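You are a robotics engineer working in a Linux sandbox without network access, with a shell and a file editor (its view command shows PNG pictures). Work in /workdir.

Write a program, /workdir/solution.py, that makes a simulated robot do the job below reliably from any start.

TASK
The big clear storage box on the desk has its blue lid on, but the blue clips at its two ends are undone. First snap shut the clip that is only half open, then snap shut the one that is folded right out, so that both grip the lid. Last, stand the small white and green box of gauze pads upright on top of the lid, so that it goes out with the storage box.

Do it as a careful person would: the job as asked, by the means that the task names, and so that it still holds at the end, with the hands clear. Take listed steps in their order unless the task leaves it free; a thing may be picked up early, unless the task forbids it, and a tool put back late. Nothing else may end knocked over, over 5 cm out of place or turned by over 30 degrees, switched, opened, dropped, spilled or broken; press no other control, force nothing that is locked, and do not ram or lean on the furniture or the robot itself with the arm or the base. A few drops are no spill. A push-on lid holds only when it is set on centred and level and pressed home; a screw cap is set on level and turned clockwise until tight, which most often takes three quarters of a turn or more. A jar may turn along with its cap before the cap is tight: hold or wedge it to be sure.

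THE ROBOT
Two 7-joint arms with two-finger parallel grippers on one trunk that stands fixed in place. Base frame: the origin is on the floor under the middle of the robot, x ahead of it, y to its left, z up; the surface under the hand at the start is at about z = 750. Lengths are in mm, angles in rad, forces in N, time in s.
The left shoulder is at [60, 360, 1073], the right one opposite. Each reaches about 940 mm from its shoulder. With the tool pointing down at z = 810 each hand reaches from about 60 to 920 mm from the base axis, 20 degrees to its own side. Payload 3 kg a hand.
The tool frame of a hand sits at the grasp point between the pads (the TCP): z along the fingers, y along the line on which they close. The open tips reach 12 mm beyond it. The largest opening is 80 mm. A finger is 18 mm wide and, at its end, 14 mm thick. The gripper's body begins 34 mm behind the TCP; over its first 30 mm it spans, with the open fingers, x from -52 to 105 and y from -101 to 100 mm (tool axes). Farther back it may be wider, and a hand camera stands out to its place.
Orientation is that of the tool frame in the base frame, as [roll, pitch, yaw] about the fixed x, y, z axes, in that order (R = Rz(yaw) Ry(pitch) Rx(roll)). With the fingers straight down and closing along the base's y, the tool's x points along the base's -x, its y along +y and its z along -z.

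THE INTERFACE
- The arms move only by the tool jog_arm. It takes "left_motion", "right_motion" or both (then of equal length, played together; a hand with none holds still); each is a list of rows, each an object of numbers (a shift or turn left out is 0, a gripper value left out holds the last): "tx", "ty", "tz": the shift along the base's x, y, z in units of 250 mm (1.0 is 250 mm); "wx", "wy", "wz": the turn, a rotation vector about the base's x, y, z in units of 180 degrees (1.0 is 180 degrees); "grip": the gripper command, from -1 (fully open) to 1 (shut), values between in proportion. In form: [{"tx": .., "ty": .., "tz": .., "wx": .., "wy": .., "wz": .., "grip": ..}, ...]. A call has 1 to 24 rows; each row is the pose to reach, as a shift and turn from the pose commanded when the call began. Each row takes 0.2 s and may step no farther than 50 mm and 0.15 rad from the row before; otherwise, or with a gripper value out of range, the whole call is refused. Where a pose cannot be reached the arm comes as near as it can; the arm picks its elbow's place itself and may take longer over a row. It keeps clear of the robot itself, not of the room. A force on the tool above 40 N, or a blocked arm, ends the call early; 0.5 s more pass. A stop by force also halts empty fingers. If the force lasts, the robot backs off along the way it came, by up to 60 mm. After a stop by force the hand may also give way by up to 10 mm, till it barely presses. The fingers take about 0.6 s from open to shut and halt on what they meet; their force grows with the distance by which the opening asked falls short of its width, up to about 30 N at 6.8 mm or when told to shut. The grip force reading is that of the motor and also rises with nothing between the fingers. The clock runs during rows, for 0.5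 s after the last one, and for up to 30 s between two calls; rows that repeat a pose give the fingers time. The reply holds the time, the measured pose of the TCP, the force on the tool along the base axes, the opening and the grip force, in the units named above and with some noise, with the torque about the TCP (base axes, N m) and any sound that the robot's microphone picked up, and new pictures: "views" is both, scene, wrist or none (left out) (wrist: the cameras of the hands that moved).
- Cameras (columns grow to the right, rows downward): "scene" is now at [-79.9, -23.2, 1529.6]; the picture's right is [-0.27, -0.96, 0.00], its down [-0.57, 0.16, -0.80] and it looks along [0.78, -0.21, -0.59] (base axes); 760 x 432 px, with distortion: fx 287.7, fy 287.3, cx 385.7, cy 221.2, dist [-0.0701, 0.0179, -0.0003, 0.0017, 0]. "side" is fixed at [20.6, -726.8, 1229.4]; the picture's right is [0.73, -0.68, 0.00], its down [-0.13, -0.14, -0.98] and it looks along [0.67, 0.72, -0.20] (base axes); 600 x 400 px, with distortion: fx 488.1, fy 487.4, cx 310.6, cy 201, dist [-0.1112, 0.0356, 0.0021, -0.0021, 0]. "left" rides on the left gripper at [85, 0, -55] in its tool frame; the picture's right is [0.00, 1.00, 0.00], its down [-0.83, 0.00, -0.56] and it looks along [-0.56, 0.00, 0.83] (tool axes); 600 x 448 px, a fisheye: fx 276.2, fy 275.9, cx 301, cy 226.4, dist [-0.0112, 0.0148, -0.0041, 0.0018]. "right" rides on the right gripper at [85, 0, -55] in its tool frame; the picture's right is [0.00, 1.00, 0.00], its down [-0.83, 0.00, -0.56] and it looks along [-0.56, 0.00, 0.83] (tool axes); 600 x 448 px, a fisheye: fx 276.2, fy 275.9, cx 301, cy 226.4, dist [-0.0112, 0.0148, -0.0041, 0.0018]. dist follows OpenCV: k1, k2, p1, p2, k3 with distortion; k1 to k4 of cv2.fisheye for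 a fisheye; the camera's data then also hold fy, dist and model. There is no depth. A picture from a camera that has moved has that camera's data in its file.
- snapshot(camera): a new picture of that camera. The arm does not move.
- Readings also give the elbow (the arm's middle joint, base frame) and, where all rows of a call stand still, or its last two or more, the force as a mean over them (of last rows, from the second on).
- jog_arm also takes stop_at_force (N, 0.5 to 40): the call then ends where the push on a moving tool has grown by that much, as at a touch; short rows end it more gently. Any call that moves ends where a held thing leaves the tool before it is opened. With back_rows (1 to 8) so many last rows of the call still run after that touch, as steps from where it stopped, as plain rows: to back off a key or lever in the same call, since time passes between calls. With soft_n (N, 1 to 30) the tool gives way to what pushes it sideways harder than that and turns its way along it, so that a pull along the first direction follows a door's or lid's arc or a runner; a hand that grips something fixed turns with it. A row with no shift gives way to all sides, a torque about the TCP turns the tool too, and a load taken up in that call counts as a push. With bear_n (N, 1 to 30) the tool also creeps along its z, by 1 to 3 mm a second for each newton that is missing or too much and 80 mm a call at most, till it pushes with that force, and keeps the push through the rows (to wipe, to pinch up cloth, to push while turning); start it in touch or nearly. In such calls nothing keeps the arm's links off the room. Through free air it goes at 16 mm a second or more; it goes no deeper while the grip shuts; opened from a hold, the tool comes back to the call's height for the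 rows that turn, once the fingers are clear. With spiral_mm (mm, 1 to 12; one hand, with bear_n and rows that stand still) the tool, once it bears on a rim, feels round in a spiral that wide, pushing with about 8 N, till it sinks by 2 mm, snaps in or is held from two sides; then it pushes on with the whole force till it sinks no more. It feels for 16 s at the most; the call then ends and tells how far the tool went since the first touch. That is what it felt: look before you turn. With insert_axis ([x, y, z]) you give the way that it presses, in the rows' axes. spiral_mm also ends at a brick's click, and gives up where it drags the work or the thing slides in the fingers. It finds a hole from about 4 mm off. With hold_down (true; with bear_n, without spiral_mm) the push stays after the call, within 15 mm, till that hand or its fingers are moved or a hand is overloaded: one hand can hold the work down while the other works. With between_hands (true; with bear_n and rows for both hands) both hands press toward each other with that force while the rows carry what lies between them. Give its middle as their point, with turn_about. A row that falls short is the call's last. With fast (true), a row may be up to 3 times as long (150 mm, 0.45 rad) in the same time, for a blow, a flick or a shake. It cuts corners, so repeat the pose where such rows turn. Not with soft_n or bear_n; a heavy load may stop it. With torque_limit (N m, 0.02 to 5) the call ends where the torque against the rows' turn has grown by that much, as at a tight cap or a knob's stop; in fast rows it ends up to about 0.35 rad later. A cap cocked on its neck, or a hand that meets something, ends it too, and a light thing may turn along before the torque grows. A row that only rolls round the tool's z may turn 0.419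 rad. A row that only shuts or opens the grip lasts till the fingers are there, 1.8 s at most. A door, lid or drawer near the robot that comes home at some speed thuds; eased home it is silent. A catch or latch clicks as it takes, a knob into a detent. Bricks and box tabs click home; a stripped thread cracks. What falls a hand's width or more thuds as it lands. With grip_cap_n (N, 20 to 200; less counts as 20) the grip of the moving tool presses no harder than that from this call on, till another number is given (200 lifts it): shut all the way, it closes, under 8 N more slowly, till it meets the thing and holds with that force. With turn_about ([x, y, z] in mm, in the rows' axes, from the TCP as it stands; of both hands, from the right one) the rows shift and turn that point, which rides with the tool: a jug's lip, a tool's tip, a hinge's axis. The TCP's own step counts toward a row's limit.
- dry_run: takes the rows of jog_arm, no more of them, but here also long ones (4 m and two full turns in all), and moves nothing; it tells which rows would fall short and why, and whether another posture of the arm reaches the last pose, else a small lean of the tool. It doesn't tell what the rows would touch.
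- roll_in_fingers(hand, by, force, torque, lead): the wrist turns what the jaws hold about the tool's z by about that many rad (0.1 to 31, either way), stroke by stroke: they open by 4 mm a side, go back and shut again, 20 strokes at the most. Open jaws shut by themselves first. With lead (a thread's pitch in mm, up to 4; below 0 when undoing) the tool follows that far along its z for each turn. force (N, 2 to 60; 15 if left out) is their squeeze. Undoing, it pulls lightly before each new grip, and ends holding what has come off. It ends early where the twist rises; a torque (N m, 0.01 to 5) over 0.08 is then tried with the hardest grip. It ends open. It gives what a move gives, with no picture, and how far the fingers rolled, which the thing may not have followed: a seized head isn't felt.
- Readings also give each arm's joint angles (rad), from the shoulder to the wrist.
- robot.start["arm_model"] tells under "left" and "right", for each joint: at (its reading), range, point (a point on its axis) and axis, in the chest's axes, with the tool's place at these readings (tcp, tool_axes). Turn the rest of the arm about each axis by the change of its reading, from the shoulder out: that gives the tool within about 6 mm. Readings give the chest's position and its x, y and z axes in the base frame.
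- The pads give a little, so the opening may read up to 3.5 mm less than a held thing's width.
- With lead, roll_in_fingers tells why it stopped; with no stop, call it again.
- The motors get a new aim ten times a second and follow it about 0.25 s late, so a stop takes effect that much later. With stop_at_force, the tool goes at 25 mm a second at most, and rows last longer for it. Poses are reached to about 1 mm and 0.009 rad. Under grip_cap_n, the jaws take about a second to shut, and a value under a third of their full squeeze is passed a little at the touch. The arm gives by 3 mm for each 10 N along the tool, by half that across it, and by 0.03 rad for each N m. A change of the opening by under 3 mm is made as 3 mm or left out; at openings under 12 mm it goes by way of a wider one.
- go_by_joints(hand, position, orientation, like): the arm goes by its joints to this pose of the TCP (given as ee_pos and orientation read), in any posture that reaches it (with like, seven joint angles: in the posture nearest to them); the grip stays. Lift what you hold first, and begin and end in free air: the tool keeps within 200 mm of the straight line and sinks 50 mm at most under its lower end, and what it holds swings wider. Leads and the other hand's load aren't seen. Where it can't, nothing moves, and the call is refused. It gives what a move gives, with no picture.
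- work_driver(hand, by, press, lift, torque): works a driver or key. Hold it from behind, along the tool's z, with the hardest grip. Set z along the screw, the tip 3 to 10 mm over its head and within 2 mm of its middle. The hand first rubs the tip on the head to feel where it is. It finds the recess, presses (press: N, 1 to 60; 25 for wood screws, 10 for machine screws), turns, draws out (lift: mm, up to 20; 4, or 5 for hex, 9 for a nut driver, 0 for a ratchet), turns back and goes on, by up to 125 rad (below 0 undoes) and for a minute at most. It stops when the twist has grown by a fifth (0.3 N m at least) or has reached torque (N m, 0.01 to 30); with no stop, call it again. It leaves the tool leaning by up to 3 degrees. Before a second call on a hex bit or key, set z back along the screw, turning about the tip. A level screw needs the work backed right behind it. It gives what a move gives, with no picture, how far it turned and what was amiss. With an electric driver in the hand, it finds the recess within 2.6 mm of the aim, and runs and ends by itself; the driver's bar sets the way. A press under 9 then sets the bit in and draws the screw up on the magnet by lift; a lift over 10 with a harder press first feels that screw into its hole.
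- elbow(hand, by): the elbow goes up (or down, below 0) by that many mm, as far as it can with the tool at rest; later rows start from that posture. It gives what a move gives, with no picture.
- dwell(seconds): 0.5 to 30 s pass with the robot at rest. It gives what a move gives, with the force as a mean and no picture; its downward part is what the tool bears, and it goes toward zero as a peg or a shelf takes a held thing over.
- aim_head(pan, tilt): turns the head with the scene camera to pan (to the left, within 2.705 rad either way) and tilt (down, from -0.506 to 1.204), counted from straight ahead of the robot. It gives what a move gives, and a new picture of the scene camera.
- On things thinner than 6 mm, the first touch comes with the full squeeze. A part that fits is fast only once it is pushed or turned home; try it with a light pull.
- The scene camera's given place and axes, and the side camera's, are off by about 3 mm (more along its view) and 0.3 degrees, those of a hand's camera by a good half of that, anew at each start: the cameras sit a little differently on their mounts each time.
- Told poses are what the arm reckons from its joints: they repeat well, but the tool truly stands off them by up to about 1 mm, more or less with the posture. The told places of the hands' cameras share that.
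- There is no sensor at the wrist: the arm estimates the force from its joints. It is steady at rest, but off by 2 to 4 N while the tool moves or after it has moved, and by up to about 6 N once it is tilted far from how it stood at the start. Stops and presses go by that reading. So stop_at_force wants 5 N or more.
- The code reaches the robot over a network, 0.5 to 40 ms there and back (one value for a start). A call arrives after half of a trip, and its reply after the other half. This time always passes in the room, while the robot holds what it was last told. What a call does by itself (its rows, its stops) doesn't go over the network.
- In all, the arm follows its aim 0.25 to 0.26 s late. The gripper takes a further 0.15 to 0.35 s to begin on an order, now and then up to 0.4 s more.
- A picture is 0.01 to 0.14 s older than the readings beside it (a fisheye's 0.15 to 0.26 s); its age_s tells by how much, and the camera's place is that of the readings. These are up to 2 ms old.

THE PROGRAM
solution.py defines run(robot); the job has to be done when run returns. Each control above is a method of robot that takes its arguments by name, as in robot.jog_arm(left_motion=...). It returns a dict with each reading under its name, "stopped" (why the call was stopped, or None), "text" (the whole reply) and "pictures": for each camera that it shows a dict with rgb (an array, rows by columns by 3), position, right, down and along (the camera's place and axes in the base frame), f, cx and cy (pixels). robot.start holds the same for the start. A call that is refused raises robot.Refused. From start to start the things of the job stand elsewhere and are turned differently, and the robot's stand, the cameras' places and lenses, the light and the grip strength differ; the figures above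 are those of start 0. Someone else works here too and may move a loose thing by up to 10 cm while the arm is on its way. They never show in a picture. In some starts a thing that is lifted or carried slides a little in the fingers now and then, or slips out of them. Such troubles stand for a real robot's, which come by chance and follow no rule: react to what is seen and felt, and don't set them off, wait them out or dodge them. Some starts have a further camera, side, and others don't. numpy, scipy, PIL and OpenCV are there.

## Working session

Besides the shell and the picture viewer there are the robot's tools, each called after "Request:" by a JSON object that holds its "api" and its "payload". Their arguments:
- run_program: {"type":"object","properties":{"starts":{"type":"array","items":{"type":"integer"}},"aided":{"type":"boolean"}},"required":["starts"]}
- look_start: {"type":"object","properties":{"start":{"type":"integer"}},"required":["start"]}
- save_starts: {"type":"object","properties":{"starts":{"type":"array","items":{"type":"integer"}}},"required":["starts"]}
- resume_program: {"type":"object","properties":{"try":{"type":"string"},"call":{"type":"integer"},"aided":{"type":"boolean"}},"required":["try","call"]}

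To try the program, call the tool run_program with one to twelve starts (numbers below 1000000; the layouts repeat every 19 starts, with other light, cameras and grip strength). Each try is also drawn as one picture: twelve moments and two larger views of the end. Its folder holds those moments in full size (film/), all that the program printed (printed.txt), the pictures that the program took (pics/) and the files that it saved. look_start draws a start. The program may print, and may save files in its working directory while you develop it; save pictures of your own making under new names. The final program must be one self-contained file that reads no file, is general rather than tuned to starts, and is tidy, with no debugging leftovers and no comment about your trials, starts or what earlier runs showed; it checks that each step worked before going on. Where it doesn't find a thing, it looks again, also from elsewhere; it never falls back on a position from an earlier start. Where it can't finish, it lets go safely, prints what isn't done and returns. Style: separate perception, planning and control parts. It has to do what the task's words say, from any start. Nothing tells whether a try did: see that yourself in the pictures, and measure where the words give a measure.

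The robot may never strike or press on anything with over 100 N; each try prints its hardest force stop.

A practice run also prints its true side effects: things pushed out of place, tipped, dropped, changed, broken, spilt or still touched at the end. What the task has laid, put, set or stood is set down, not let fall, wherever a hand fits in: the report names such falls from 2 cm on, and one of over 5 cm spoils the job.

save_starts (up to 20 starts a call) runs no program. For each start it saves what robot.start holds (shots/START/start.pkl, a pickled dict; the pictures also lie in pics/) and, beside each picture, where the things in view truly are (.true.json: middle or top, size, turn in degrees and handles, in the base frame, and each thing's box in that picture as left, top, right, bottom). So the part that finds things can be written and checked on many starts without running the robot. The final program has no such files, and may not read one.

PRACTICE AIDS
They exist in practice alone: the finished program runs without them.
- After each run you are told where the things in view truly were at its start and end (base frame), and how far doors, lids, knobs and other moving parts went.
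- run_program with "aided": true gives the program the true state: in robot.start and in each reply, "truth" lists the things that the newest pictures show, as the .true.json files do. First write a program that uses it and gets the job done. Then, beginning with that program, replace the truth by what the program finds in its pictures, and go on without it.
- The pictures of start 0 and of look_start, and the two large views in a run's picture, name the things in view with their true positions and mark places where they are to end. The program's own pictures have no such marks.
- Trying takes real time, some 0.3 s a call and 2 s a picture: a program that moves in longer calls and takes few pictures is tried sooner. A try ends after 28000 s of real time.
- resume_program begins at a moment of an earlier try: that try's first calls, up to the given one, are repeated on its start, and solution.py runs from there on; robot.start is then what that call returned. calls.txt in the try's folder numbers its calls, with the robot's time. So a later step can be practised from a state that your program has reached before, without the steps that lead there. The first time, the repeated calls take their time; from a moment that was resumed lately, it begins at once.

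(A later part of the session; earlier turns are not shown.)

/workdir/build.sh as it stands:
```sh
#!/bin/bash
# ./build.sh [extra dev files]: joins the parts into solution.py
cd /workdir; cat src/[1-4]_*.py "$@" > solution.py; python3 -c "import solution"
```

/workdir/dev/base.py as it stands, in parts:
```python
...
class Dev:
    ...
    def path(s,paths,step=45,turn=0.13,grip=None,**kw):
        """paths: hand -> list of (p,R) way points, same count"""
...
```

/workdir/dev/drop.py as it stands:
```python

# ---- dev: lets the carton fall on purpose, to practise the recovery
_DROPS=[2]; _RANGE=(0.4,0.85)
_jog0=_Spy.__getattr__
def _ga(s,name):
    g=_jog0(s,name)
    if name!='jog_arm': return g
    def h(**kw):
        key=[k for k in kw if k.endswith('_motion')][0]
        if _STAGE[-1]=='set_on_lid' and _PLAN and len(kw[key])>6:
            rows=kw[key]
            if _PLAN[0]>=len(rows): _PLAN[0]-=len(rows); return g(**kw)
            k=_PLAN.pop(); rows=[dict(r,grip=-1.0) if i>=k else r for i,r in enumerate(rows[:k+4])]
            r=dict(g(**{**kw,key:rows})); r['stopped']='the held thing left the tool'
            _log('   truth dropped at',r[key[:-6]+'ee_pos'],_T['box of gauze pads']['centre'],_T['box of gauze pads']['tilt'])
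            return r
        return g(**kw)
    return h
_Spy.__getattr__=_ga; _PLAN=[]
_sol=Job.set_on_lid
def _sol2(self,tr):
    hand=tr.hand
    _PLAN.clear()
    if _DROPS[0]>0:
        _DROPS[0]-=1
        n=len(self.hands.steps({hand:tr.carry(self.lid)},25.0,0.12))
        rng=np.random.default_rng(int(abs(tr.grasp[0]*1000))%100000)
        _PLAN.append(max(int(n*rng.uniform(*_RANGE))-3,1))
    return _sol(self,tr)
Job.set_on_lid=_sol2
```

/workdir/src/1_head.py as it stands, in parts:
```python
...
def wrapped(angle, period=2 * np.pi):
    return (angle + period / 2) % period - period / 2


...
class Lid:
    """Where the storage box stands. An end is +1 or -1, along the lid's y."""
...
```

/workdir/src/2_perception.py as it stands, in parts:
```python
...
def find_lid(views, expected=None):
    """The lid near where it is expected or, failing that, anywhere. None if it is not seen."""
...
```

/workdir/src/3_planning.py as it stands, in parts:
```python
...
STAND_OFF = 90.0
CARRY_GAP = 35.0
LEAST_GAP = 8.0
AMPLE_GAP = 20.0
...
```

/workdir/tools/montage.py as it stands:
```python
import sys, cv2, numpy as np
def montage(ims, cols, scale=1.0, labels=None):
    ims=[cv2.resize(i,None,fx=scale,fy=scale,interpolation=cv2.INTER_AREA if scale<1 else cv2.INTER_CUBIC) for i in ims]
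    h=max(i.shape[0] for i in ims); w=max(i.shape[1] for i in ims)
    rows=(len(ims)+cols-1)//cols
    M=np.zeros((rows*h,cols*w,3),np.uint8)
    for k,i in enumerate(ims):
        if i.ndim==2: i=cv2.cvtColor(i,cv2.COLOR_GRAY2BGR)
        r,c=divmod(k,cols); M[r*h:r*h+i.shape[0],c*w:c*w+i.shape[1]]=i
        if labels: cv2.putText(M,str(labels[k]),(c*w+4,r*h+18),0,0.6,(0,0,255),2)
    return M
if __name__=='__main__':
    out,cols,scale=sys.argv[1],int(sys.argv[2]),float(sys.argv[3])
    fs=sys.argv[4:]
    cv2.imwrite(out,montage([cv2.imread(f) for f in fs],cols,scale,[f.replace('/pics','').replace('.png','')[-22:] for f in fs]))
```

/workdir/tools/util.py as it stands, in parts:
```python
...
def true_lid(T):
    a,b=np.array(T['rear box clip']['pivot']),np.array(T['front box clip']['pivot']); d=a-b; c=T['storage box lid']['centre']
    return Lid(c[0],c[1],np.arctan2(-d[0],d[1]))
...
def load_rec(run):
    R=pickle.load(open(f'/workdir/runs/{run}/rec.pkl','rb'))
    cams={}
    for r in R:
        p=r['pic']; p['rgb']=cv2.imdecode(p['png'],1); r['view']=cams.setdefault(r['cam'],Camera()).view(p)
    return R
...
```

Request:
{"api": "run_program", "payload": {"starts": [50,51,52,53,54,55,56,57], "aided": true}}

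```text
start 50: the program ran to its end; ended at 293 s after 145 calls; force stops 0; side effects: none; picture: runs/023_start50/film.png
truly, at the start (base frame, mm): rear box clip middle [630.0, 197.0, 927.0], turned to 42.0 degrees (shut 0.0, open 80.0); front box clip middle [630.0, -408.0, 913.0], turned to 80.0 degrees (shut 0.0, open 80.0); box of gauze pads middle [586.0, 492.0, 802.0], turned 71.0 degrees; storage box lid middle [630.0, -100.0, 940.0], turned -180.0 degrees; storage box middle [630.0, -100.0, 837.0], turned -180.0 degrees; folded hand towel middle [630.0, -200.0, 782.0], turned 180.0 degrees; folded hand towel middle [630.0, 0.0, 782.0], turned 180.0 degrees
truly, at the end (base frame, mm): rear box clip middle [630.0, 177.0, 930.0], turned to -0.0 degrees (shut 0.0, open 80.0); front box clip middle [630.0, -377.0, 930.0], turned to -0.0 degrees (shut 0.0, open 80.0); box of gauze pads middle [629.0, -103.0, 1008.0], turned 38.0 degrees; storage box lid middle [630.0, -100.0, 940.0], turned 180.0 degrees; sharps bin flap middle [872.0, -564.0, 898.0], turned to 150.0 degrees (shut 0.0, open 150.0)
truly, parts that move: rear box clip turns from 0 (shut) to 80 (open) degrees: 42 at the start, -0 to 42 on the way, -0 at the end; front box clip turns from 0 (shut) to 80 (open) degrees: 80 at the start, -0 to 80 on the way, -0 at the end; sharps bin flap turns from 0 (shut) to 150 (open) degrees: 150 at the start, 150 to 150 on the way, 150 at the end; kitchen scale tare button slides from 0 (shut) to 2 (open) mm: -0 at the start, -0 to -0 on the way, -0 at the end; sticky roll turns from 0 (shut) to 360 (open) degrees: -0 at the start, -0 to -0 on the way, -0 at the end
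Done: both clips are shut and the gauze box stands on the lid.

start 51: the program ran to its end; ended at 316 s after 163 calls; force stops 0; side effects: gauze box tipped; gauze box on the floor; gauze box was dropped, not set down; picture: runs/023_start51/film.png
truly, at the start (base frame, mm): rear box clip middle [630.0, 197.0, 927.0], turned to 42.0 degrees (shut 0.0, open 80.0); front box clip middle [630.0, -408.0, 913.0], turned to 80.0 degrees (shut 0.0, open 80.0); box of gauze pads middle [460.0, 228.0, 802.0], turned -50.0 degrees; storage box lid middle [630.0, -100.0, 940.0], turned -180.0 degrees
truly, at the end (base frame, mm): rear box clip middle [630.0, 177.0, 930.0], turned to -0.0 degrees (shut 0.0, open 80.0); front box clip middle [630.0, -377.0, 930.0], turned to -0.0 degrees (shut 0.0, open 80.0); box of gauze pads middle [-453.0, 630.0, 13.0], turned 87.0 degrees; storage box lid middle [630.0, -100.0, 940.0], turned -180.0 degrees; sharps bin flap middle [872.0, -564.0, 898.0], turned to 150.0 degrees (shut 0.0, open 150.0)
truly, parts that move: rear box clip turns from 0 (shut) to 80 (open) degrees: 42 at the start, -0 to 42 on the way, -0 at the end; front box clip turns from 0 (shut) to 80 (open) degrees: 80 at the start, -0 to 80 on the way, -0 at the end; sharps bin flap turns from 0 (shut) to 150 (open) degrees: 150 at the start, 150 to 150 on the way, 150 at the end; kitchen scale tare button slides from 0 (shut) to 2 (open) mm: -0 at the start, -0 to -0 on the way, -0 at the end; sticky roll turns from 0 (shut) to 360 (open) degrees: -0 at the start, -0 to -0 on the way, -0 at the end
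Stopped, as the gauze box was not found. Not done: stand the gauze box on the lid.

start 52: the program ran to its end; ended at 215 s after 115 calls; force stops 1, the hardest at 40 N; side effects: none; picture: runs/023_start52/film.png
truly, at the start (base frame, mm): rear box clip middle [523.0, 293.0, 927.0], turned to 42.0 degrees (shut 0.0, open 80.0); front box clip middle [593.0, -308.0, 913.0], turned to 80.0 degrees (shut 0.0, open 80.0); box of gauze pads middle [577.0, 450.0, 802.0], turned -95.0 degrees; storage box lid middle [557.0, -2.0, 940.0], turned -173.0 degrees; storage box middle [557.0, -2.0, 837.0], turned -173.0 degrees; folded hand towel middle [545.0, 98.0, 782.0], turned -173.0 degrees; folded hand towel middle [569.0, -101.0, 782.0], turned -173.0 degrees
truly, at the end (base frame, mm): rear box clip middle [525.0, 274.0, 930.0], turned to -0.0 degrees (shut 0.0, open 80.0); front box clip middle [589.0, -277.0, 930.0], turned to -0.0 degrees (shut 0.0, open 80.0); box of gauze pads middle [556.0, -2.0, 1008.0], turned -92.0 degrees; storage box lid middle [557.0, -2.0, 940.0], turned -173.0 degrees; sharps bin flap middle [822.0, -514.0, 898.0], turned to 150.0 degrees (shut 0.0, open 150.0)
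truly, parts that move: rear box clip turns from 0 (shut) to 80 (open) degrees: 42 at the start, 0 to 42 on the way, -0 at the end; front box clip turns from 0 (shut) to 80 (open) degrees: 80 at the start, -0 to 80 on the way, -0 at the end; sharps bin flap turns from 0 (shut) to 150 (open) degrees: 150 at the start, 150 to 150 on the way, 150 at the end; kitchen scale tare button slides from 0 (shut) to 2 (open) mm: -0 at the start, -0 to -0 on the way, -0 at the end; sticky roll turns from 0 (shut) to 360 (open) degrees: -0 at the start, -0 to -0 on the way, -0 at the end
Done: both clips are shut and the gauze box stands on the lid.

start 53: the program ran to its end; ended at 203 s after 113 calls; force stops 0; side effects: none; picture: runs/023_start53/film.png
truly, at the start (base frame, mm): rear box clip middle [672.0, 281.0, 927.0], turned to 42.0 degrees (shut 0.0, open 80.0); front box clip middle [630.0, -322.0, 913.0], turned to 80.0 degrees (shut 0.0, open 80.0); box of gauze pads middle [513.0, 319.0, 802.0], turned 165.0 degrees; storage box lid middle [651.0, -15.0, 940.0], turned 176.0 degrees; folded hand towel middle [644.0, -115.0, 782.0], turned 176.0 degrees
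truly, at the end (base frame, mm): rear box clip middle [670.0, 262.0, 930.0], turned to -0.0 degrees (shut 0.0, open 80.0); front box clip middle [632.0, -291.0, 930.0], turned to -0.0 degrees (shut 0.0, open 80.0); box of gauze pads middle [651.0, -12.0, 1008.0], turned -98.0 degrees; storage box lid middle [651.0, -15.0, 940.0], turned 176.0 degrees; sharps bin flap middle [872.0, -514.0, 898.0], turned to 150.0 degrees (shut 0.0, open 150.0)
truly, parts that move: rear box clip turns from 0 (shut) to 80 (open) degrees: 42 at the start, -0 to 42 on the way, -0 at the end; front box clip turns from 0 (shut) to 80 (open) degrees: 80 at the start, -0 to 80 on the way, -0 at the end; sharps bin flap turns from 0 (shut) to 150 (open) degrees: 150 at the start, 150 to 150 on the way, 150 at the end
Done: both clips are shut and the gauze box stands on the lid.

start 54: the program ran to its end; ended at 182 s after 111 calls; force stops 1, the hardest at 40 N; side effects: none; picture: runs/023_start54/film.png
truly, at the start (base frame, mm): rear box clip middle [621.0, 268.0, 927.0], turned to 42.0 degrees (shut 0.0, open 80.0); front box clip middle [643.0, -337.0, 913.0], turned to 80.0 degrees (shut 0.0, open 80.0); box of gauze pads middle [699.0, 527.0, 802.0], turned -166.0 degrees; storage box lid middle [632.0, -29.0, 940.0], turned -178.0 degrees; storage box middle [632.0, -29.0, 837.0], turned -178.0 degrees
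truly, at the end (base frame, mm): rear box clip middle [622.0, 248.0, 930.0], turned to -0.0 degrees (shut 0.0, open 80.0); front box clip middle [642.0, -307.0, 930.0], turned to -0.0 degrees (shut 0.0, open 80.0); box of gauze pads middle [629.0, -30.0, 1008.0], turned 179.0 degrees; storage box lid middle [632.0, -29.0, 940.0], turned -178.0 degrees
truly, parts that move: rear box clip turns from 0 (shut) to 80 (open) degrees: 42 at the start, -0 to 42 on the way, -0 at the end; front box clip turns from 0 (shut) to 80 (open) degrees: 80 at the start, -0 to 80 on the way, -0 at the end; sharps bin flap turns from 0 (shut) to 150 (open) degrees: 150 at the start, 150 to 150 on the way, 150 at the end; sticky roll turns from 0 (shut) to 360 (open) degrees: -0 at the start, -0 to -0 on the way, -0 at the end
Done: both clips are shut and the gauze box stands on the lid.

start 55: the program ran to its end; ended at 219 s after 119 calls; force stops 1, the hardest at 40 N; side effects: none; picture: runs/023_start55/film.png
truly, at the start (base frame, mm): rear box clip middle [507.0, 165.0, 927.0], turned to 42.0 degrees (shut 0.0, open 80.0); front box clip middle [562.0, -437.0, 913.0], turned to 80.0 degrees (shut 0.0, open 80.0); box of gauze pads middle [540.0, 450.0, 802.0], turned 144.0 degrees; storage box lid middle [534.0, -130.0, 940.0], turned -175.0 degrees; storage box middle [534.0, -130.0, 837.0], turned -175.0 degrees; folded hand towel middle [543.0, -230.0, 782.0], turned -175.0 degrees; sharps bin flap middle [822.0, -564.0, 898.0], turned to 150.0 degrees (shut 0.0, open 150.0); jar lid middle [874.0, -153.0, 871.0], turned 90.0 degrees
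truly, at the end (base frame, mm): rear box clip middle [508.0, 146.0, 930.0], turned to -0.0 degrees (shut 0.0, open 80.0); front box clip middle [560.0, -406.0, 930.0], turned to -0.0 degrees (shut 0.0, open 80.0); box of gauze pads middle [531.0, -126.0, 1008.0], turned 128.0 degrees; storage box lid middle [534.0, -130.0, 940.0], turned -175.0 degrees; sharps bin flap middle [822.0, -564.0, 898.0], turned to 150.0 degrees (shut 0.0, open 150.0); folded hand towel middle [543.0, -230.0, 782.0], turned -175.0 degrees
truly, parts that move: rear box clip turns from 0 (shut) to 80 (open) degrees: 42 at the start, -0 to 42 on the way, -0 at the end; front box clip turns from 0 (shut) to 80 (open) degrees: 80 at the start, -0 to 80 on the way, -0 at the end; sharps bin flap turns from 0 (shut) to 150 (open) degrees: 150 at the start, 150 to 150 on the way, 150 at the end; kitchen scale tare button slides from 0 (shut) to 2 (open) mm: -0 at the start, -0 to -0 on the way, -0 at the end
Done: both clips are shut and the gauze box stands on the lid.

start 56: the program ran to its end; ended at 366 s after 183 calls; force stops 2, the hardest at 40 N; side effects: gauze box tipped; gauze box on the floor; gauze box was dropped, not set down; picture: runs/023_start56/film.png
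truly, at the start (base frame, mm): rear box clip middle [680.0, 247.0, 927.0], turned to 42.0 degrees (shut 0.0, open 80.0); front box clip middle [680.0, -358.0, 913.0], turned to 80.0 degrees (shut 0.0, open 80.0); box of gauze pads middle [526.0, 453.0, 802.0], turned 84.0 degrees; storage box lid middle [680.0, -50.0, 940.0], turned -180.0 degrees; folded hand towel middle [680.0, -150.0, 782.0], turned -180.0 degrees; storage box middle [680.0, -50.0, 837.0], turned -180.0 degrees
truly, at the end (base frame, mm): rear box clip middle [680.0, 228.0, 930.0], turned to 0.0 degrees (shut 0.0, open 80.0); front box clip middle [680.0, -327.0, 930.0], turned to -0.0 degrees (shut 0.0, open 80.0); box of gauze pads middle [-17.0, 521.0, 13.0], turned -128.0 degrees; storage box lid middle [680.0, -50.0, 940.0], turned -180.0 degrees
truly, parts that move: rear box clip turns from 0 (shut) to 80 (open) degrees: 42 at the start, -0 to 42 on the way, 0 at the end; front box clip turns from 0 (shut) to 80 (open) degrees: 80 at the start, -0 to 80 on the way, -0 at the end; sharps bin flap turns from 0 (shut) to 150 (open) degrees: 150 at the start, 150 to 150 on the way, 150 at the end; kitchen scale tare button slides from 0 (shut) to 2 (open) mm: -0 at the start, -0 to -0 on the way, -0 at the end; sticky roll turns from 0 (shut) to 360 (open) degrees: -0 at the start, -0 to -0 on the way, -0 at the end
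Stopped, as the gauze box was not found. Not done: stand the gauze box on the lid.

start 57: the program ran to its end; ended at 200 s after 113 calls; force stops 0; side effects: gauze box was dropped, not set down; picture: runs/023_start57/film.png
truly, at the start (base frame, mm): rear box clip middle [630.0, 197.0, 927.0], turned to 42.0 degrees (shut 0.0, open 80.0); front box clip middle [630.0, -408.0, 913.0], turned to 80.0 degrees (shut 0.0, open 80.0); box of gauze pads middle [445.0, 339.0, 802.0], turned -40.0 degrees; storage box lid middle [630.0, -100.0, 940.0], turned -180.0 degrees
truly, at the end (base frame, mm): rear box clip middle [630.0, 177.0, 930.0], turned to -0.0 degrees (shut 0.0, open 80.0); front box clip middle [630.0, -377.0, 930.0], turned to -0.0 degrees (shut 0.0, open 80.0); box of gauze pads middle [629.0, -99.0, 1008.0], turned -41.0 degrees; storage box lid middle [630.0, -100.0, 940.0], turned 180.0 degrees; sharps bin flap middle [872.0, -564.0, 898.0], turned to 150.0 degrees (shut 0.0, open 150.0)
truly, parts that move: rear box clip turns from 0 (shut) to 80 (open) degrees: 42 at the start, -0 to 42 on the way, -0 at the end; front box clip turns from 0 (shut) to 80 (open) degrees: 80 at the start, -0 to 80 on the way, -0 at the end; sharps bin flap turns from 0 (shut) to 150 (open) degrees: 150 at the start, 150 to 150 on the way, 150 at the end; kitchen scale tare button slides from 0 (shut) to 2 (open) mm: -0 at the start, -0 to -0 on the way, -0 at the end
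Done: both clips are shut and the gauze box stands on the lid.
```

```bash
cd /workdir && for s in 51 56; do echo == $s; grep -v "cartons\|look_closely\|inspect\|flap\|refit" runs/023_start$s/log.txt | sed 's/np.float64//g' | cut -c1-170 | sed -n '4,16p'; done; grep -h "dropped at" runs/02[23]*/log.txt runs/016*/log.txt | sed 's/ *truth dropped at//; s/\.[0-9]//g' | tr '\n' ';' ; echo; grep -h -B1 -A3 "left the tool" runs/0*/log.txt | grep "left the tool" | sed 's/\.[0-9]//g' | cut -c1-60 | tr '\n' ';'
```

```text
== 51
locate_carton call 54 ('foot 750 (459 226 130) err [-0.9, 2.1, 0.5] -0', ('lid err', [-1.6, -2.3, -0.3], 'clips', -0.0, 0.0))
choose_transfer call 55 ('left', (26, 0, [0.0, 0.0, 33.0], [-50.0, -7.0, -50.0, -7.0]))
take call 61 ('foot 750 (459 226 129) err [-0.7, -0.0, -0.5] 0', 25.5)
   truth change 63 set_on_lid box of gauze pads [-147.0, 523.0, 65.0] -148.0 126
   call 63 t 88.8 left [537.9, 73.1, 1074.5] [-2.2, 1.0, 0.8] 79.4  ['heard: thud, thud']
   truth dropped at [537.9, 73.1, 1074.5] [-147.0, 523.0, 65.0] 126
   truth change 64 set_on_lid box of gauze pads [-453.0, 630.0, 13.0] 87.0 90
   call 64 t 90.2 left [537.9, 73.2, 1075.6] [-0.4, 2.5, 0.2] 59.8  ['heard: thud']
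set_on_lid call 65 False
   truth free fit foot 701 (702 -761 76) err [-1061.2, -1464.4, 740.5] -11 [-43.3, -24.2] 0.72
   truth free fit side 934 (803 -277 85) err [-791.7, -1331.6, 957.5] -2 [-22.3, -24.2] 0.53
== 56
locate_carton call 53 ('foot 750 (526 452 84) err [-0.6, 0.1, 0.5] 0', ('lid err', [-1.4, -0.4, -0.2], 'clips', 0.0, -0.0))
choose_transfer call 54 ('left', (26, 0, [0.0, 0.0, 28.5], [-96.0, 0.0, -96.0, 0.0]))
take call 60 ('foot 750 (526 453 84) err [-0.1, 0.2, -0.5] 0', 24.8)
   truth change 62 set_on_lid box of gauze pads [604.0, 380.0, 786.0] -12.0 90
   call 62 t 89.7 left [601.5, 202.1, 1070.7] [-0.1, -0.2, -0.3] 79.4  ['heard: thud']
   truth dropped at [601.5, 202.1, 1070.7] [604.0, 380.0, 786.0] 90
set_on_lid call 64 False
locate_carton call 76 ('side 750 (605 379 78) err [-0.6, -0.7, 0.0] -90', ('lid err', [-1.4, -0.4, -0.2], 'clips', -0.0, -0.0))
choose_transfer call 77 ('left', (26, 0, [0.0, 0.0, 25.2], [-102.0, -15.0, 128.0, 75.0]))
take call 83 ('side 750 (604 380 79) err [-0.5, 1.3, 0.0] 90', 24.8)
   truth change 84 set_on_lid box of gauze pads [376.0, 335.0, 618.0] -178.0 12
   call 84 t 146.3 left [624.0, 241.9, 1070.1] [-1.0, -0.2, 1.7] 80.1  ['heard: thud']
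   truth dropped at [624.0, 241.9, 1070.1] [376.0, 335.0, 618.0] 12
 [596, 382, 1071] [696, 458, 786] 90; [661, 234, 1070] [628, 322, 786] 90; [606, 409, 1071] [605, 431, 802] 0; [613, 334, 1070] [710, 323, 786] 90; [576, 328, 1071] [580, 321, 802] 0; [580, 295, 1072] [576, 319, 803] 0; [564, 249, 1070] [498, 249, 786] 90; [574, 241, 1071] [586, 312, 993] 0; [600, 187, 1071] [566, 197, 968] 90; [547, 468, 1071] [540, 524, 803] 0; [549, 454, 1071] [647, 474, 763] 90; [621, 162, 1071] [642, 253, 786] 90; [635, 146, 1075] [616, 184, 977] 90; [610, 502, 1070] [528, 616, 786] 90; [546, 450, 1070] [448, 454, 763] 90; [493, 255, 1045] [495, 274, 763] 90; [586, 135, 1070] [710, 313, 787] 90; [598, 318, 1071] [596, 385, 802] 0; [537, 73, 1074] [-147, 523, 65] 126; [565, 210, 1071] [572, 282, 993] 0; [564, 137, 1070] [569, 211, 1008] 0; [531, 271, 1069] [496, 309, 787] 90; [602, 72, 1085] [592, 95, 1008] 0; [668, 281, 1070] [679, 332, 803] 0; [641, 63, 1074] [649, 132, 1008] 0; [536, 277, 1070] [587, 208, 786] 90; [531, 66, 1042] [562, 114, 991] 90; [601, 202, 1070] [604, 380, 786] 90; [624, 241, 1070] [376, 335, 618] 12; [482, 253, 1070] [461, 306, 802] 0; [499, 217, 1071] [468, 279, 803] 0; [472, 190, 1071] [488, 195, 813] 41; [565, 235, 1071] [622, 368, 763] 90; [577, 147, 1055] [559, 168, 968] 90; [600, 79, 1077] [563, 81, 1008] 0; [618, 15, 1070] [606, -3, 968] 90; [666, 260, 1070] [684, 268, 763] 90; [532, 11, 1070] [493, 35, 968] 90; [506, -29, 1046] [497, -17, 968] 90; [567, 314, 1070] [566, 324, 803] 0; [579, 275, 1072] [566, 323, 803] 1; [526, 142, 1071] [477, 234, 786] 90; [573, 7, 1070] [513, -21, 991] 90; [525, 503, 928] [525, 507, 802] 0; [545, 237, 1070] [538, 315, 993] 0;
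   call 53 t 66 left [459, 234, 925] [0, -0, -0] 17 stopped ;   call 54 t 69 left [696, 519, 1066] [-0, 1, -0] 6 stopped ;   call 49 t 68 left [570, 398, 1065] [0, 0, -1] 4 stopped i;   call 66 t 99 left [541, 482, 1050] [1, 0, -0] 48 stopped ;   call 48 t 62 left [602, 503, 910] [1, -0, -1] 0 stopped i;   call 53 t 69 left [606, 301, 927] [-1, 0, -0] 15 stopped ;   call 66 t 94 left [606, 307, 927] [-2, 1, -0] 15 stopped ;   call 92 t 144 left [614, 307, 921] [-1, 0, -0] 10 stopped;   call 108 t 161 left [537, 361, 874] [-0, -0, 1] 30 stoppe;   call 121 t 183 left [542, 367, 863] [0, -1, 0] 49 stopped;   call 52 t 68 left [526, 500, 915] [-0, -0, 0] 0 stopped i;   call 53 t 67 left [549, 463, 933] [-0, 0, -1] 19 stopped ;   call 66 t 87 left [529, 460, 1065] [-0, 1, -1] 6 stopped ;   call 62 t 82 left [525, 503, 928] [-0, -1, 0] 0 stopped i;   call 132 t 216 left [540, 267, 1072] [-1, 2, 2] 9 stopped;   call 148 t 245 left [540, 272, 1070] [1, 2, 1] 10 stopped;   call 98 t 141 left [626, -52, 1073] [0, 2, 4] 51 stopped ;   call 64 t 81 left [623, 361, 1071] [0, 2, -1] 11 stopped ;   call 66 t 83 left [426, 437, 989] [1, 0, 1] 17 stopped in;   call 110 t 168 left [529, 312, 1040] [3, -0, 0] 49 stoppe;   call 57 t 77 left [602, 299, 922] [-0, 0, 0] 14 stopped i;   call 77 t 129 left [596, 385, 1036] [1, -1, 1] 9 stopped ;   call 99 t 182 left [608, 444, 1070] [1, -1, 1] 10 stopped;   call 116 t 224 left [629, 266, 1045] [2, -0, 1] 60 stoppe;
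```

```bash
cd /workdir && python3 - <<'E'
s=open('src/3_planning.py').read()
s=s.replace("CARRY_GAP = 35.0\n","# Enough for a carton that slips out over the lid to come clear of the fingers.\nCARRY_GAP = 60.0\n")
open('src/3_planning.py','w').write(s)
E
sed -i 's/_RANGE=(0.4,0.85)/_RANGE=(0.55,1.0)/; s/_DROPS=\[2\]/_DROPS=[3]/' dev/drop.py; ./build.sh dev/hook.py dev/drop.py
```

```text
(no output)
```

Request:
{"api": "run_program", "payload": {"starts": [51,56,58,59,60,61], "aided": true}}

```text
start 51: the program ran to its end; ended at 237 s after 130 calls; force stops 0; side effects: none; picture: runs/024_start51/film.png
truly, at the start (base frame, mm): rear box clip middle [630.0, 197.0, 927.0], turned to 42.0 degrees (shut 0.0, open 80.0); front box clip middle [630.0, -408.0, 913.0], turned to 80.0 degrees (shut 0.0, open 80.0); box of gauze pads middle [460.0, 228.0, 802.0], turned -50.0 degrees; storage box lid middle [630.0, -100.0, 940.0], turned -180.0 degrees
truly, at the end (base frame, mm): rear box clip middle [630.0, 177.0, 930.0], turned to -0.0 degrees (shut 0.0, open 80.0); front box clip middle [630.0, -377.0, 930.0], turned to -0.0 degrees (shut 0.0, open 80.0); box of gauze pads middle [629.0, -103.0, 1008.0], turned -51.0 degrees; storage box lid middle [630.0, -100.0, 940.0], turned -180.0 degrees; sharps bin flap middle [872.0, -564.0, 898.0], turned to 150.0 degrees (shut 0.0, open 150.0)
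truly, parts that move: rear box clip turns from 0 (shut) to 80 (open) degrees: 42 at the start, -0 to 42 on the way, -0 at the end; front box clip turns from 0 (shut) to 80 (open) degrees: 80 at the start, -0 to 80 on the way, -0 at the end; sharps bin flap turns from 0 (shut) to 150 (open) degrees: 150 at the start, 150 to 150 on the way, 150 at the end; kitchen scale tare button slides from 0 (shut) to 2 (open) mm: -0 at the start, -0 to -0 on the way, -0 at the end
Done: both clips are shut and the gauze box stands on the lid.

start 56: the program ran to its end; ended at 264 s after 138 calls; force stops 1, the hardest at 40 N; side effects: none; picture: runs/024_start56/film.png
truly, at the start (base frame, mm): rear box clip middle [680.0, 247.0, 927.0], turned to 42.0 degrees (shut 0.0, open 80.0); front box clip middle [680.0, -358.0, 913.0], turned to 80.0 degrees (shut 0.0, open 80.0); box of gauze pads middle [526.0, 453.0, 802.0], turned 84.0 degrees; storage box lid middle [680.0, -50.0, 940.0], turned -180.0 degrees; folded hand towel middle [680.0, -150.0, 782.0], turned -180.0 degrees; storage box middle [680.0, -50.0, 837.0], turned -180.0 degrees
truly, at the end (base frame, mm): rear box clip middle [680.0, 228.0, 930.0], turned to -0.0 degrees (shut 0.0, open 80.0); front box clip middle [680.0, -327.0, 930.0], turned to -0.0 degrees (shut 0.0, open 80.0); box of gauze pads middle [678.0, -51.0, 1008.0], turned -39.0 degrees; storage box lid middle [680.0, -50.0, 940.0], turned -180.0 degrees
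truly, parts that move: rear box clip turns from 0 (shut) to 80 (open) degrees: 42 at the start, -0 to 42 on the way, -0 at the end; front box clip turns from 0 (shut) to 80 (open) degrees: 80 at the start, -0 to 80 on the way, -0 at the end; sharps bin flap turns from 0 (shut) to 150 (open) degrees: 150 at the start, 150 to 150 on the way, 150 at the end; kitchen scale tare button slides from 0 (shut) to 2 (open) mm: -0 at the start, -0 to -0 on the way, -0 at the end
Done: both clips are shut and the gauze box stands on the lid.

start 58: the program ran to its end; ended at 286 s after 181 calls; force stops 0; side effects: none; picture: runs/024_start58/film.png
truly, at the start (base frame, mm): rear box clip middle [630.0, 197.0, 927.0], turned to 42.0 degrees (shut 0.0, open 80.0); front box clip middle [630.0, -408.0, 913.0], turned to 80.0 degrees (shut 0.0, open 80.0); box of gauze pads middle [592.0, 453.0, 802.0], turned 6.0 degrees; storage box lid middle [630.0, -100.0, 940.0], turned -180.0 degrees
truly, at the end (base frame, mm): rear box clip middle [628.0, 164.0, 930.0], turned to -0.0 degrees (shut 0.0, open 80.0); front box clip middle [624.0, -391.0, 930.0], turned to -0.0 degrees (shut 0.0, open 80.0); box of gauze pads middle [628.0, -102.0, 1008.0], turned 38.0 degrees; storage box lid middle [626.0, -114.0, 940.0], turned 180.0 degrees; sharps bin flap middle [872.0, -564.0, 898.0], turned to 150.0 degrees (shut 0.0, open 150.0)
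truly, parts that move: rear box clip turns from 0 (shut) to 80 (open) degrees: 42 at the start, -0 to 42 on the way, -0 at the end; front box clip turns from 0 (shut) to 80 (open) degrees: 80 at the start, -0 to 80 on the way, -0 at the end; sharps bin flap turns from 0 (shut) to 150 (open) degrees: 150 at the start, 150 to 150 on the way, 150 at the end; kitchen scale tare button slides from 0 (shut) to 2 (open) mm: -0 at the start, -0 to -0 on the way, -0 at the end; sticky roll turns from 0 (shut) to 360 (open) degrees: -0 at the start, -0 to -0 on the way, -0 at the end; left mouse button slides from 0 (shut) to 1 (open) mm: -0 at the start, -0 to -0 on the way, -0 at the end
Done: both clips are shut and the gauze box stands on the lid.

start 59: the program ran to its end; ended at 242 s after 133 calls; force stops 0; side effects: none; picture: runs/024_start59/film.png
truly, at the start (base frame, mm): rear box clip middle [630.0, 297.0, 927.0], turned to 42.0 degrees (shut 0.0, open 80.0); front box clip middle [630.0, -308.0, 913.0], turned to 80.0 degrees (shut 0.0, open 80.0); box of gauze pads middle [595.0, 579.0, 802.0], turned 160.0 degrees; storage box lid middle [630.0, 0.0, 940.0], turned -180.0 degrees
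truly, at the end (base frame, mm): rear box clip middle [630.0, 277.0, 930.0], turned to -0.0 degrees (shut 0.0, open 80.0); front box clip middle [630.0, -277.0, 930.0], turned to -0.0 degrees (shut 0.0, open 80.0); box of gauze pads middle [627.0, -5.0, 1008.0], turned 168.0 degrees; storage box lid middle [630.0, 0.0, 940.0], turned -180.0 degrees; sharps bin flap middle [872.0, -464.0, 898.0], turned to 150.0 degrees (shut 0.0, open 150.0)
truly, parts that move: rear box clip turns from 0 (shut) to 80 (open) degrees: 42 at the start, -0 to 42 on the way, -0 at the end; front box clip turns from 0 (shut) to 80 (open) degrees: 80 at the start, -0 to 80 on the way, -0 at the end; sharps bin flap turns from 0 (shut) to 150 (open) degrees: 150 at the start, 150 to 150 on the way, 150 at the end; kitchen scale tare button slides from 0 (shut) to 2 (open) mm: -0 at the start, -0 to -0 on the way, -0 at the end; sticky roll turns from 0 (shut) to 360 (open) degrees: -0 at the start, -0 to -0 on the way, -0 at the end
Done: both clips are shut and the gauze box stands on the lid.

start 60: the program ran to its end; ended at 295 s after 154 calls; force stops 0; side effects: none; picture: runs/024_start60/film.png
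truly, at the start (base frame, mm): rear box clip middle [529.0, 335.0, 927.0], turned to 42.0 degrees (shut 0.0, open 80.0); front box clip middle [603.0, -266.0, 913.0], turned to 80.0 degrees (shut 0.0, open 80.0); box of gauze pads middle [528.0, 503.0, 802.0], turned -64.0 degrees; storage box lid middle [565.0, 40.0, 940.0], turned -173.0 degrees; storage box middle [565.0, 40.0, 837.0], turned -173.0 degrees; folded hand towel middle [577.0, -59.0, 782.0], turned -173.0 degrees
truly, at the end (base frame, mm): rear box clip middle [531.0, 315.0, 930.0], turned to -0.0 degrees (shut 0.0, open 80.0); front box clip middle [599.0, -235.0, 930.0], turned to -0.0 degrees (shut 0.0, open 80.0); box of gauze pads middle [563.0, 36.0, 1008.0], turned 39.0 degrees; storage box lid middle [565.0, 40.0, 940.0], turned -173.0 degrees; sharps bin flap middle [872.0, -514.0, 898.0], turned to 150.0 degrees (shut 0.0, open 150.0)
truly, parts that move: rear box clip turns from 0 (shut) to 80 (open) degrees: 42 at the start, -0 to 42 on the way, -0 at the end; front box clip turns from 0 (shut) to 80 (open) degrees: 80 at the start, -0 to 80 on the way, -0 at the end; sharps bin flap turns from 0 (shut) to 150 (open) degrees: 150 at the start, 150 to 150 on the way, 150 at the end
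Done: both clips are shut and the gauze box stands on the lid.

start 61: the program ran to its end; ended at 307 s after 166 calls; force stops 1, the hardest at 40 N; side effects: none; picture: runs/024_start61/film.png
truly, at the start (base frame, mm): rear box clip middle [630.0, 247.0, 927.0], turned to 42.0 degrees (shut 0.0, open 80.0); front box clip middle [630.0, -358.0, 913.0], turned to 80.0 degrees (shut 0.0, open 80.0); box of gauze pads middle [562.0, 448.0, 802.0], turned -161.0 degrees; storage box lid middle [630.0, -50.0, 940.0], turned -180.0 degrees; folded hand towel middle [630.0, 50.0, 782.0], turned -180.0 degrees
truly, at the end (base frame, mm): rear box clip middle [630.0, 227.0, 930.0], turned to -0.0 degrees (shut 0.0, open 80.0); front box clip middle [630.0, -327.0, 930.0], turned to -0.0 degrees (shut 0.0, open 80.0); box of gauze pads middle [630.0, -53.0, 1008.0], turned -141.0 degrees; storage box lid middle [630.0, -50.0, 940.0], turned -180.0 degrees; sharps bin flap middle [872.0, -514.0, 898.0], turned to 150.0 degrees (shut 0.0, open 150.0)
truly, parts that move: rear box clip turns from 0 (shut) to 80 (open) degrees: 42 at the start, -0 to 42 on the way, -0 at the end; front box clip turns from 0 (shut) to 80 (open) degrees: 80 at the start, -0 to 80 on the way, -0 at the end; sharps bin flap turns from 0 (shut) to 150 (open) degrees: 150 at the start, 150 to 150 on the way, 150 at the end; kitchen scale tare button slides from 0 (shut) to 2 (open) mm: -0 at the start, -0 to -0 on the way, -0 at the end
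Done: both clips are shut and the gauze box stands on the lid.
```

```bash
cd /workdir && for d in runs/024_*; do echo -n "$d: "; grep -h "dropped at\|left the tool\|take call.*None\|drag_clear" $d/log.txt | sed 's/ *truth dropped at//; s/\.[0-9]//g' | cut -c1-60 | tr '\n' ';'; echo; done
```

```text
runs/024_start51:  [627, -101, 1100] [593, -34, 1008] 0; [619, -86, 1096] [599, -44, 1008] 0; [608, -62, 1095] [600, -45, 1008] 0;
runs/024_start56:  [595, 223, 1095] [578, 284, 802] 0; [652, 64, 1100] [570, 127, 968] 90; [642, 9, 1070] [620, -14, 968] 90;
runs/024_start58:  [609, 163, 1095] [608, 230, 802] 0;   call 84 t 132 left [607, 228, 913] [0, 1, -1] 52 stopped ; [615, 84, 1099] [829, 283, 764] 90;   truth change 151 drag_clear storage box lid [626, -114, 9;   truth change 153 drag_clear box of gauze pads [741, 374, ;drag_clear call 154 ('face 744 (828 281 288) err [116, 57, -;
runs/024_start59:  [625, 43, 1096] [608, 123, 1008] 0; [621, 37, 1095] [610, 105, 1008] 0; [628, -4, 1095] [615, 67, 1008] 0;
runs/024_start60:  [555, 135, 1095] [550, 211, 1008] 0; [558, 125, 1097] [500, 93, 968] 90; [523, 73, 1069] [513, 56, 968] 90;   call 126 t 230 left [561, 40, 1070] [1, -0, 0] 65 stopped;
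runs/024_start61:  [601, 161, 1095] [592, 229, 993] 0; [608, 110, 1095] [615, 303, 763] 90;take call 102 (None, 79); [642, 152, 1034] [622, 184, 968] 90;take call 134 (None, 79);
```

```bash
cd /workdir && grep -v "cartons\|look_closely\|inspect\|flap" runs/024_start58/log.txt | sed 's/np.float64//g' | cut -c1-210 | tail -18 | head -12; grep -B3 "take call.*None" runs/024_start61/log.txt | sed 's/np.float64//g' | cut -c1-170; grep -n "^14[7-9]\|^15[0-4]" runs/024_start58/calls.txt | head -3; ls runs/024_start58/film
```

```text
set_on_lid call 103 False
   truth free fit face 744 (828 281 288) err [1.3, -1.0, -6.5] 0 [1.9, 0.0] 1.19
locate_carton call 115 ('face 744 (828 281 288) err [1.3, -1.0, -6.5] 0', ('lid err', [-2.4, -2.4, 0.3], 'clips', -0.0, -0.0))
choose_transfer call 147 (None, None)
   truth change 151 drag_clear storage box lid [626.0, -114.0, 940.0] 180.0 0
   truth change 153 drag_clear box of gauze pads [741.0, 374.0, 762.0] -72.0 90
drag_clear call 154 ('face 744 (828 281 288) err [116.2, 57.1, -6.5] 0', '->', 'foot 750 (772 406 0) err [33.8, 32.5, 39.5] 72', [-0.0, -22.5], [738.0, 374.0, 763.0])
locate_carton call 160 ('face 750 (737 374 288) err [-0.8, -0.8, 0.0] 0', ('lid err', [1.6, 11.6, 0.7], 'clips', -0.0, -0.0))
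choose_transfer call 161 ('left', (72, 0, [0.0, 0.0, 4.9], [18.0, -15.0, 128.0, 75.0]))
   refit 1 face 750 (738 373 288) err [0.3, -0.6, 0.0] -0 1.30
   refit 3 face 750 (737 374 288) err [-0.8, -0.8, 0.0] 0 1.54
take call 167 ('face 750 (737 374 288) err [0.2, -1.1, 0.0] 0', 69.1)
locate_carton call 97 ('face 750 (616 302 333) err [1.0, -0.4, 0.0] 0', ('lid err', [-0.7, -2.8, -0.2], 'clips', 0.0, 0.0))
choose_transfer call 98 ('left', (72, 30, [-40.0, -0.0, 4.9], [-117.0, -15.0, -117.0, -15.0]))
   refit 1 face 750 (616 306 334) err [-0.7, 3.2, 0.0] 1 0.48
take call 102 (None, 79.7)
--
   refit 3 face 955 (621 183 333) err [-0.3, -1.3, 0.0] -0 1.73
   truth change 132 take box of gauze pads [663.0, 103.0, 968.0] 148.0 90
   call 132 t 224.7 left [618.9, 177.4, 994.3] [0.8, 0.1, -0.9] 79.9 stopped in row 3 (left hand): the force on the tool changed by []
take call 134 (None, 79.9)
147:147 202.0 s dry_run
148:148 202.3 s dry_run
149:149 204.9 s jog_arm
00_0s.png
01_7s.png
02_24s.png
03_40s.png
04_60s.png
05_83s.png
06_103s.png
07_131s.png
08_161s.png
09_202s.png
10_252s.png
11_286s.png
```

```bash
cd /workdir/tools && python3 - <<'E'
from util import *
E=[];E2=[]; rng=np.random.default_rng(0); n=0
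for d in sorted(glob.glob('/workdir/runs/02[234]_*')+glob.glob('/workdir/runs/012_*')):
    R=load_rec(os.path.basename(d)); S=[r for r in R if r['stage']=='look_closely']
    for a,b in list(zip(S[::2],S[1::2]))[:7]:
        L=true_lid(b['truth']); L=replace(L,yaw=wrapped(L.yaw,np.pi)); V=[a['view'],b['view']]; n+=1
        for out,sh in ((E,rng.normal(0,2,2)),(E2,rng.uniform(-70,70,2))):
            l=find_lid(V,Lid(L.x+sh[0],L.y+sh[1],L.yaw))
            if l: out.append((np.hypot(l.x-L.x,l.y-L.y),abs(np.degrees(wrapped(l.yaw-L.yaw,np.pi)))))
for X in (E,E2):
    X=np.array(X); print(n,len(X),np.percentile(X[:,0],[50,90,97,100]).round(1),np.percentile(X[:,1],[50,90,97,100]).round(1),np.sort(X[:,0])[-5:].round())
E
```

```text
182 167 [  2.5   6.   10.7 184.5] [ 0.2  0.9  2.  79.2] [ 11.  11.  26. 174. 185.]
182 160 [  2.6   6.4  21.4 184.5] [ 0.2  0.9  2.6 79.2] [ 27.  29. 133. 174. 185.]
```

```bash
cd /workdir && ./build.sh && wc -l solution.py && sed -n '/^def carton_beneath/,/^def outermost_top_point/p' src/3_planning.py | sed -n '1,16p;44,150p'
```

```text
1305 solution.py
def carton_beneath(lid, point):
    """A first guess at the carton after the fingers parted from it at that point."""
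    over_lid = lid.gap_to(np.array([point[0], point[1], DESK_Z])) < 0
    return Carton(point[0], point[1], 0.0, "foot", LID_TOP_Z if over_lid else DESK_Z)


def carton_look_poses(carton, lid, hand, slant):
    """Two looks at the carton from unlike sides, so that glare spares one, neither across the lid."""
    away = SIDES[hand] if carton.is_on_lid else np.sign(carton.y - lid.y)
    foot = np.array([carton.x, carton.y, carton.support])
    height = 320.0 if carton.is_on_lid else 360.0
    return drawn_within_reach(hand, [looking_at(foot, np.array([slant * x, slant * y, height]))
                                     for x, y in ((-50.0, 120 * away), (-130.0, 0.0))])


def block(low, high, step=14.0):
    for view in views:
        coolness, seen = view.sample(view.coolness, points)
        doubtful &= ~(seen & (coolness < -0.25))
    return doubtful.mean()


def approach(start, pose, carton):
    """The way to high over a pose at the carton, and on to where the fingers go straight in."""
    over = at_height(pose, carton.support + (220 if carton.is_on_lid else 300))
    return [*way_overhead(start, over), backed_off(pose)]


@dataclass(frozen=True)
class Transfer:
    """One way to take the carton and set it on the lid."""
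    hand: str
    carton: Carton
    grasp: np.ndarray
    width: float
    draw_out: float
    final_lean: float
    final_yaw: float

    @property
    def opening(self):
        return min(self.width + 34.0, FULL_OPENING)

    @property
    def corners_in_hand(self):
        return (self.carton.corners - self.grasp[:3]) @ tool_axes(self.grasp)

    def release(self, lid):
        """The pose at which the carton rests on the middle of the lid."""
        pose = pose_at(np.zeros(3), self.final_yaw, self.final_lean)
        corners = placed(self.corners_in_hand, pose)
        middle = corners.mean(axis=0) * [1, 1, 0]
        return shifted(pose, lid.centre - middle + UP * (LID_TOP_Z - corners[:, 2].min()))

    def carry(self, lid):
        """Out from under the rim if need be, up, and across to just over the lid while turning."""
        release = self.release(lid)
        load = np.vstack([HAND_BODY, self.corners_in_hand])
        sag = max(-placed(load, pose_at(np.zeros(3), 0.0, lean))[:, 2].min()
                  for lean in np.linspace(self.grasp[4], self.final_lean, 7))
        z = LID_TOP_Z + CARRY_GAP + sag
        drawn_out = backed_off(self.grasp, self.draw_out)
        return [drawn_out, at_height(drawn_out, z), at_height(release, z)]

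    def follow(self, carton):
        """The same transfer for a carton that was seen a little elsewhere."""
        turn = wrapped(carton.yaw - self.carton.yaw, np.pi)
        point = carton.centre + turn_z(turn) @ (self.grasp[:3] - self.carton.centre)
        return replace(self, carton=carton, grasp=pose_at(point, self.grasp[3] + turn, self.grasp[4]))


def grasps_on(carton, hand):
    """Each deep grasp across a level axis of the carton, with the width held and its offset."""
    centre, axes, corners = carton.centre, carton.axes, carton.corners
    for axis, sign in itertools.product((0, 1), (-1, 1)):
        line = sign * axes[:, axis]
        if abs(line[2]) > 0.12:
            continue
        yaw = within_wrist_range(hand, np.arctan2(-line[0], line[1]))
        for lean, along in lattice(np.radians(np.arange(-60, 61, 7.5)), np.arange(-40, 41, 10.0)):
            pose = pose_at(centre + turn_z(yaw) @ [along, 0, 0], yaw, lean)
            clear_of_palm = (np.max((pose[:3] - corners) @ tool_axes(pose)[:, 2]) - (PALM - 10)) / np.cos(lean)
            clear_of_support = corners[:, 2].min() + 4 - placed(finger_points(0.0), pose)[:, 2].min()
            grasp = shifted(pose, UP * max(clear_of_palm, clear_of_support))
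            if np.all(np.abs((grasp[:3] - centre) @ axes) <= CARTON_HALF - (7, 6, 6)):
                yield grasp, 2 * CARTON_HALF[axis], abs(along)


def draw_out_needed(carton, lid, grasp):
    """How far back the hand must go before the carton can rise past the rim. None if it cannot."""
    if carton.is_on_lid:
        return 0.0
    fingers = placed(finger_points(FULL_OPENING), grasp)
    for distance in np.arange(0.0, STAND_OFF + 1, 15.0):
        points = np.vstack([carton.corners, fingers]) - distance * tool_axes(grasp)[:, 2]
        in_the_way = points[lid.gap_to(points * [1, 1, 0]) < 5]
        if len(in_the_way) == 0:
            return distance
        if in_the_way[:, 2].max() > RIM_FOOT_Z - 25 or lid.gap_to(fingers).min() < -10:
            break
    return None


def righting_turns(carton, yaw):
    """Changes of lean, with their costs, that stand the carton up or lay it down for a new grasp."""
    ahead, _, upward = turn_z(-yaw) @ carton.axes[:, 2]
    upright = -np.arctan2(ahead, upward)
    return [(0, upright)] + [(200, wrapped(upright + quarter)) for quarter in (-np.pi / 2, np.pi / 2)]


def final_yaws(hand, yaw, lean):
    """Yaws for the set-down, with their costs: a leaning hand had better point away from its shoulder."""
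    away = SIDES[hand] * (np.pi - 0.9 if lean > 0.1 else -0.9)
    return [(3 * abs(final - yaw) + 10 * lean ** 2 * abs(wrapped(final - away)), final)
            for final in (yaw, away, away - 0.6, away + 0.6)]


def posture_cost(lid, views, hand, poses):
    """What speaks against these poses of a hand: lean, little room, clutter, strain, reaching across."""
    gap = min(body_gap(lid, pose) for pose in poses)
    strain = max(arm_strain(hand, pose) for pose in poses)
    if gap < LEAST_GAP or strain > UTMOST_STRAIN:
        return np.inf
```

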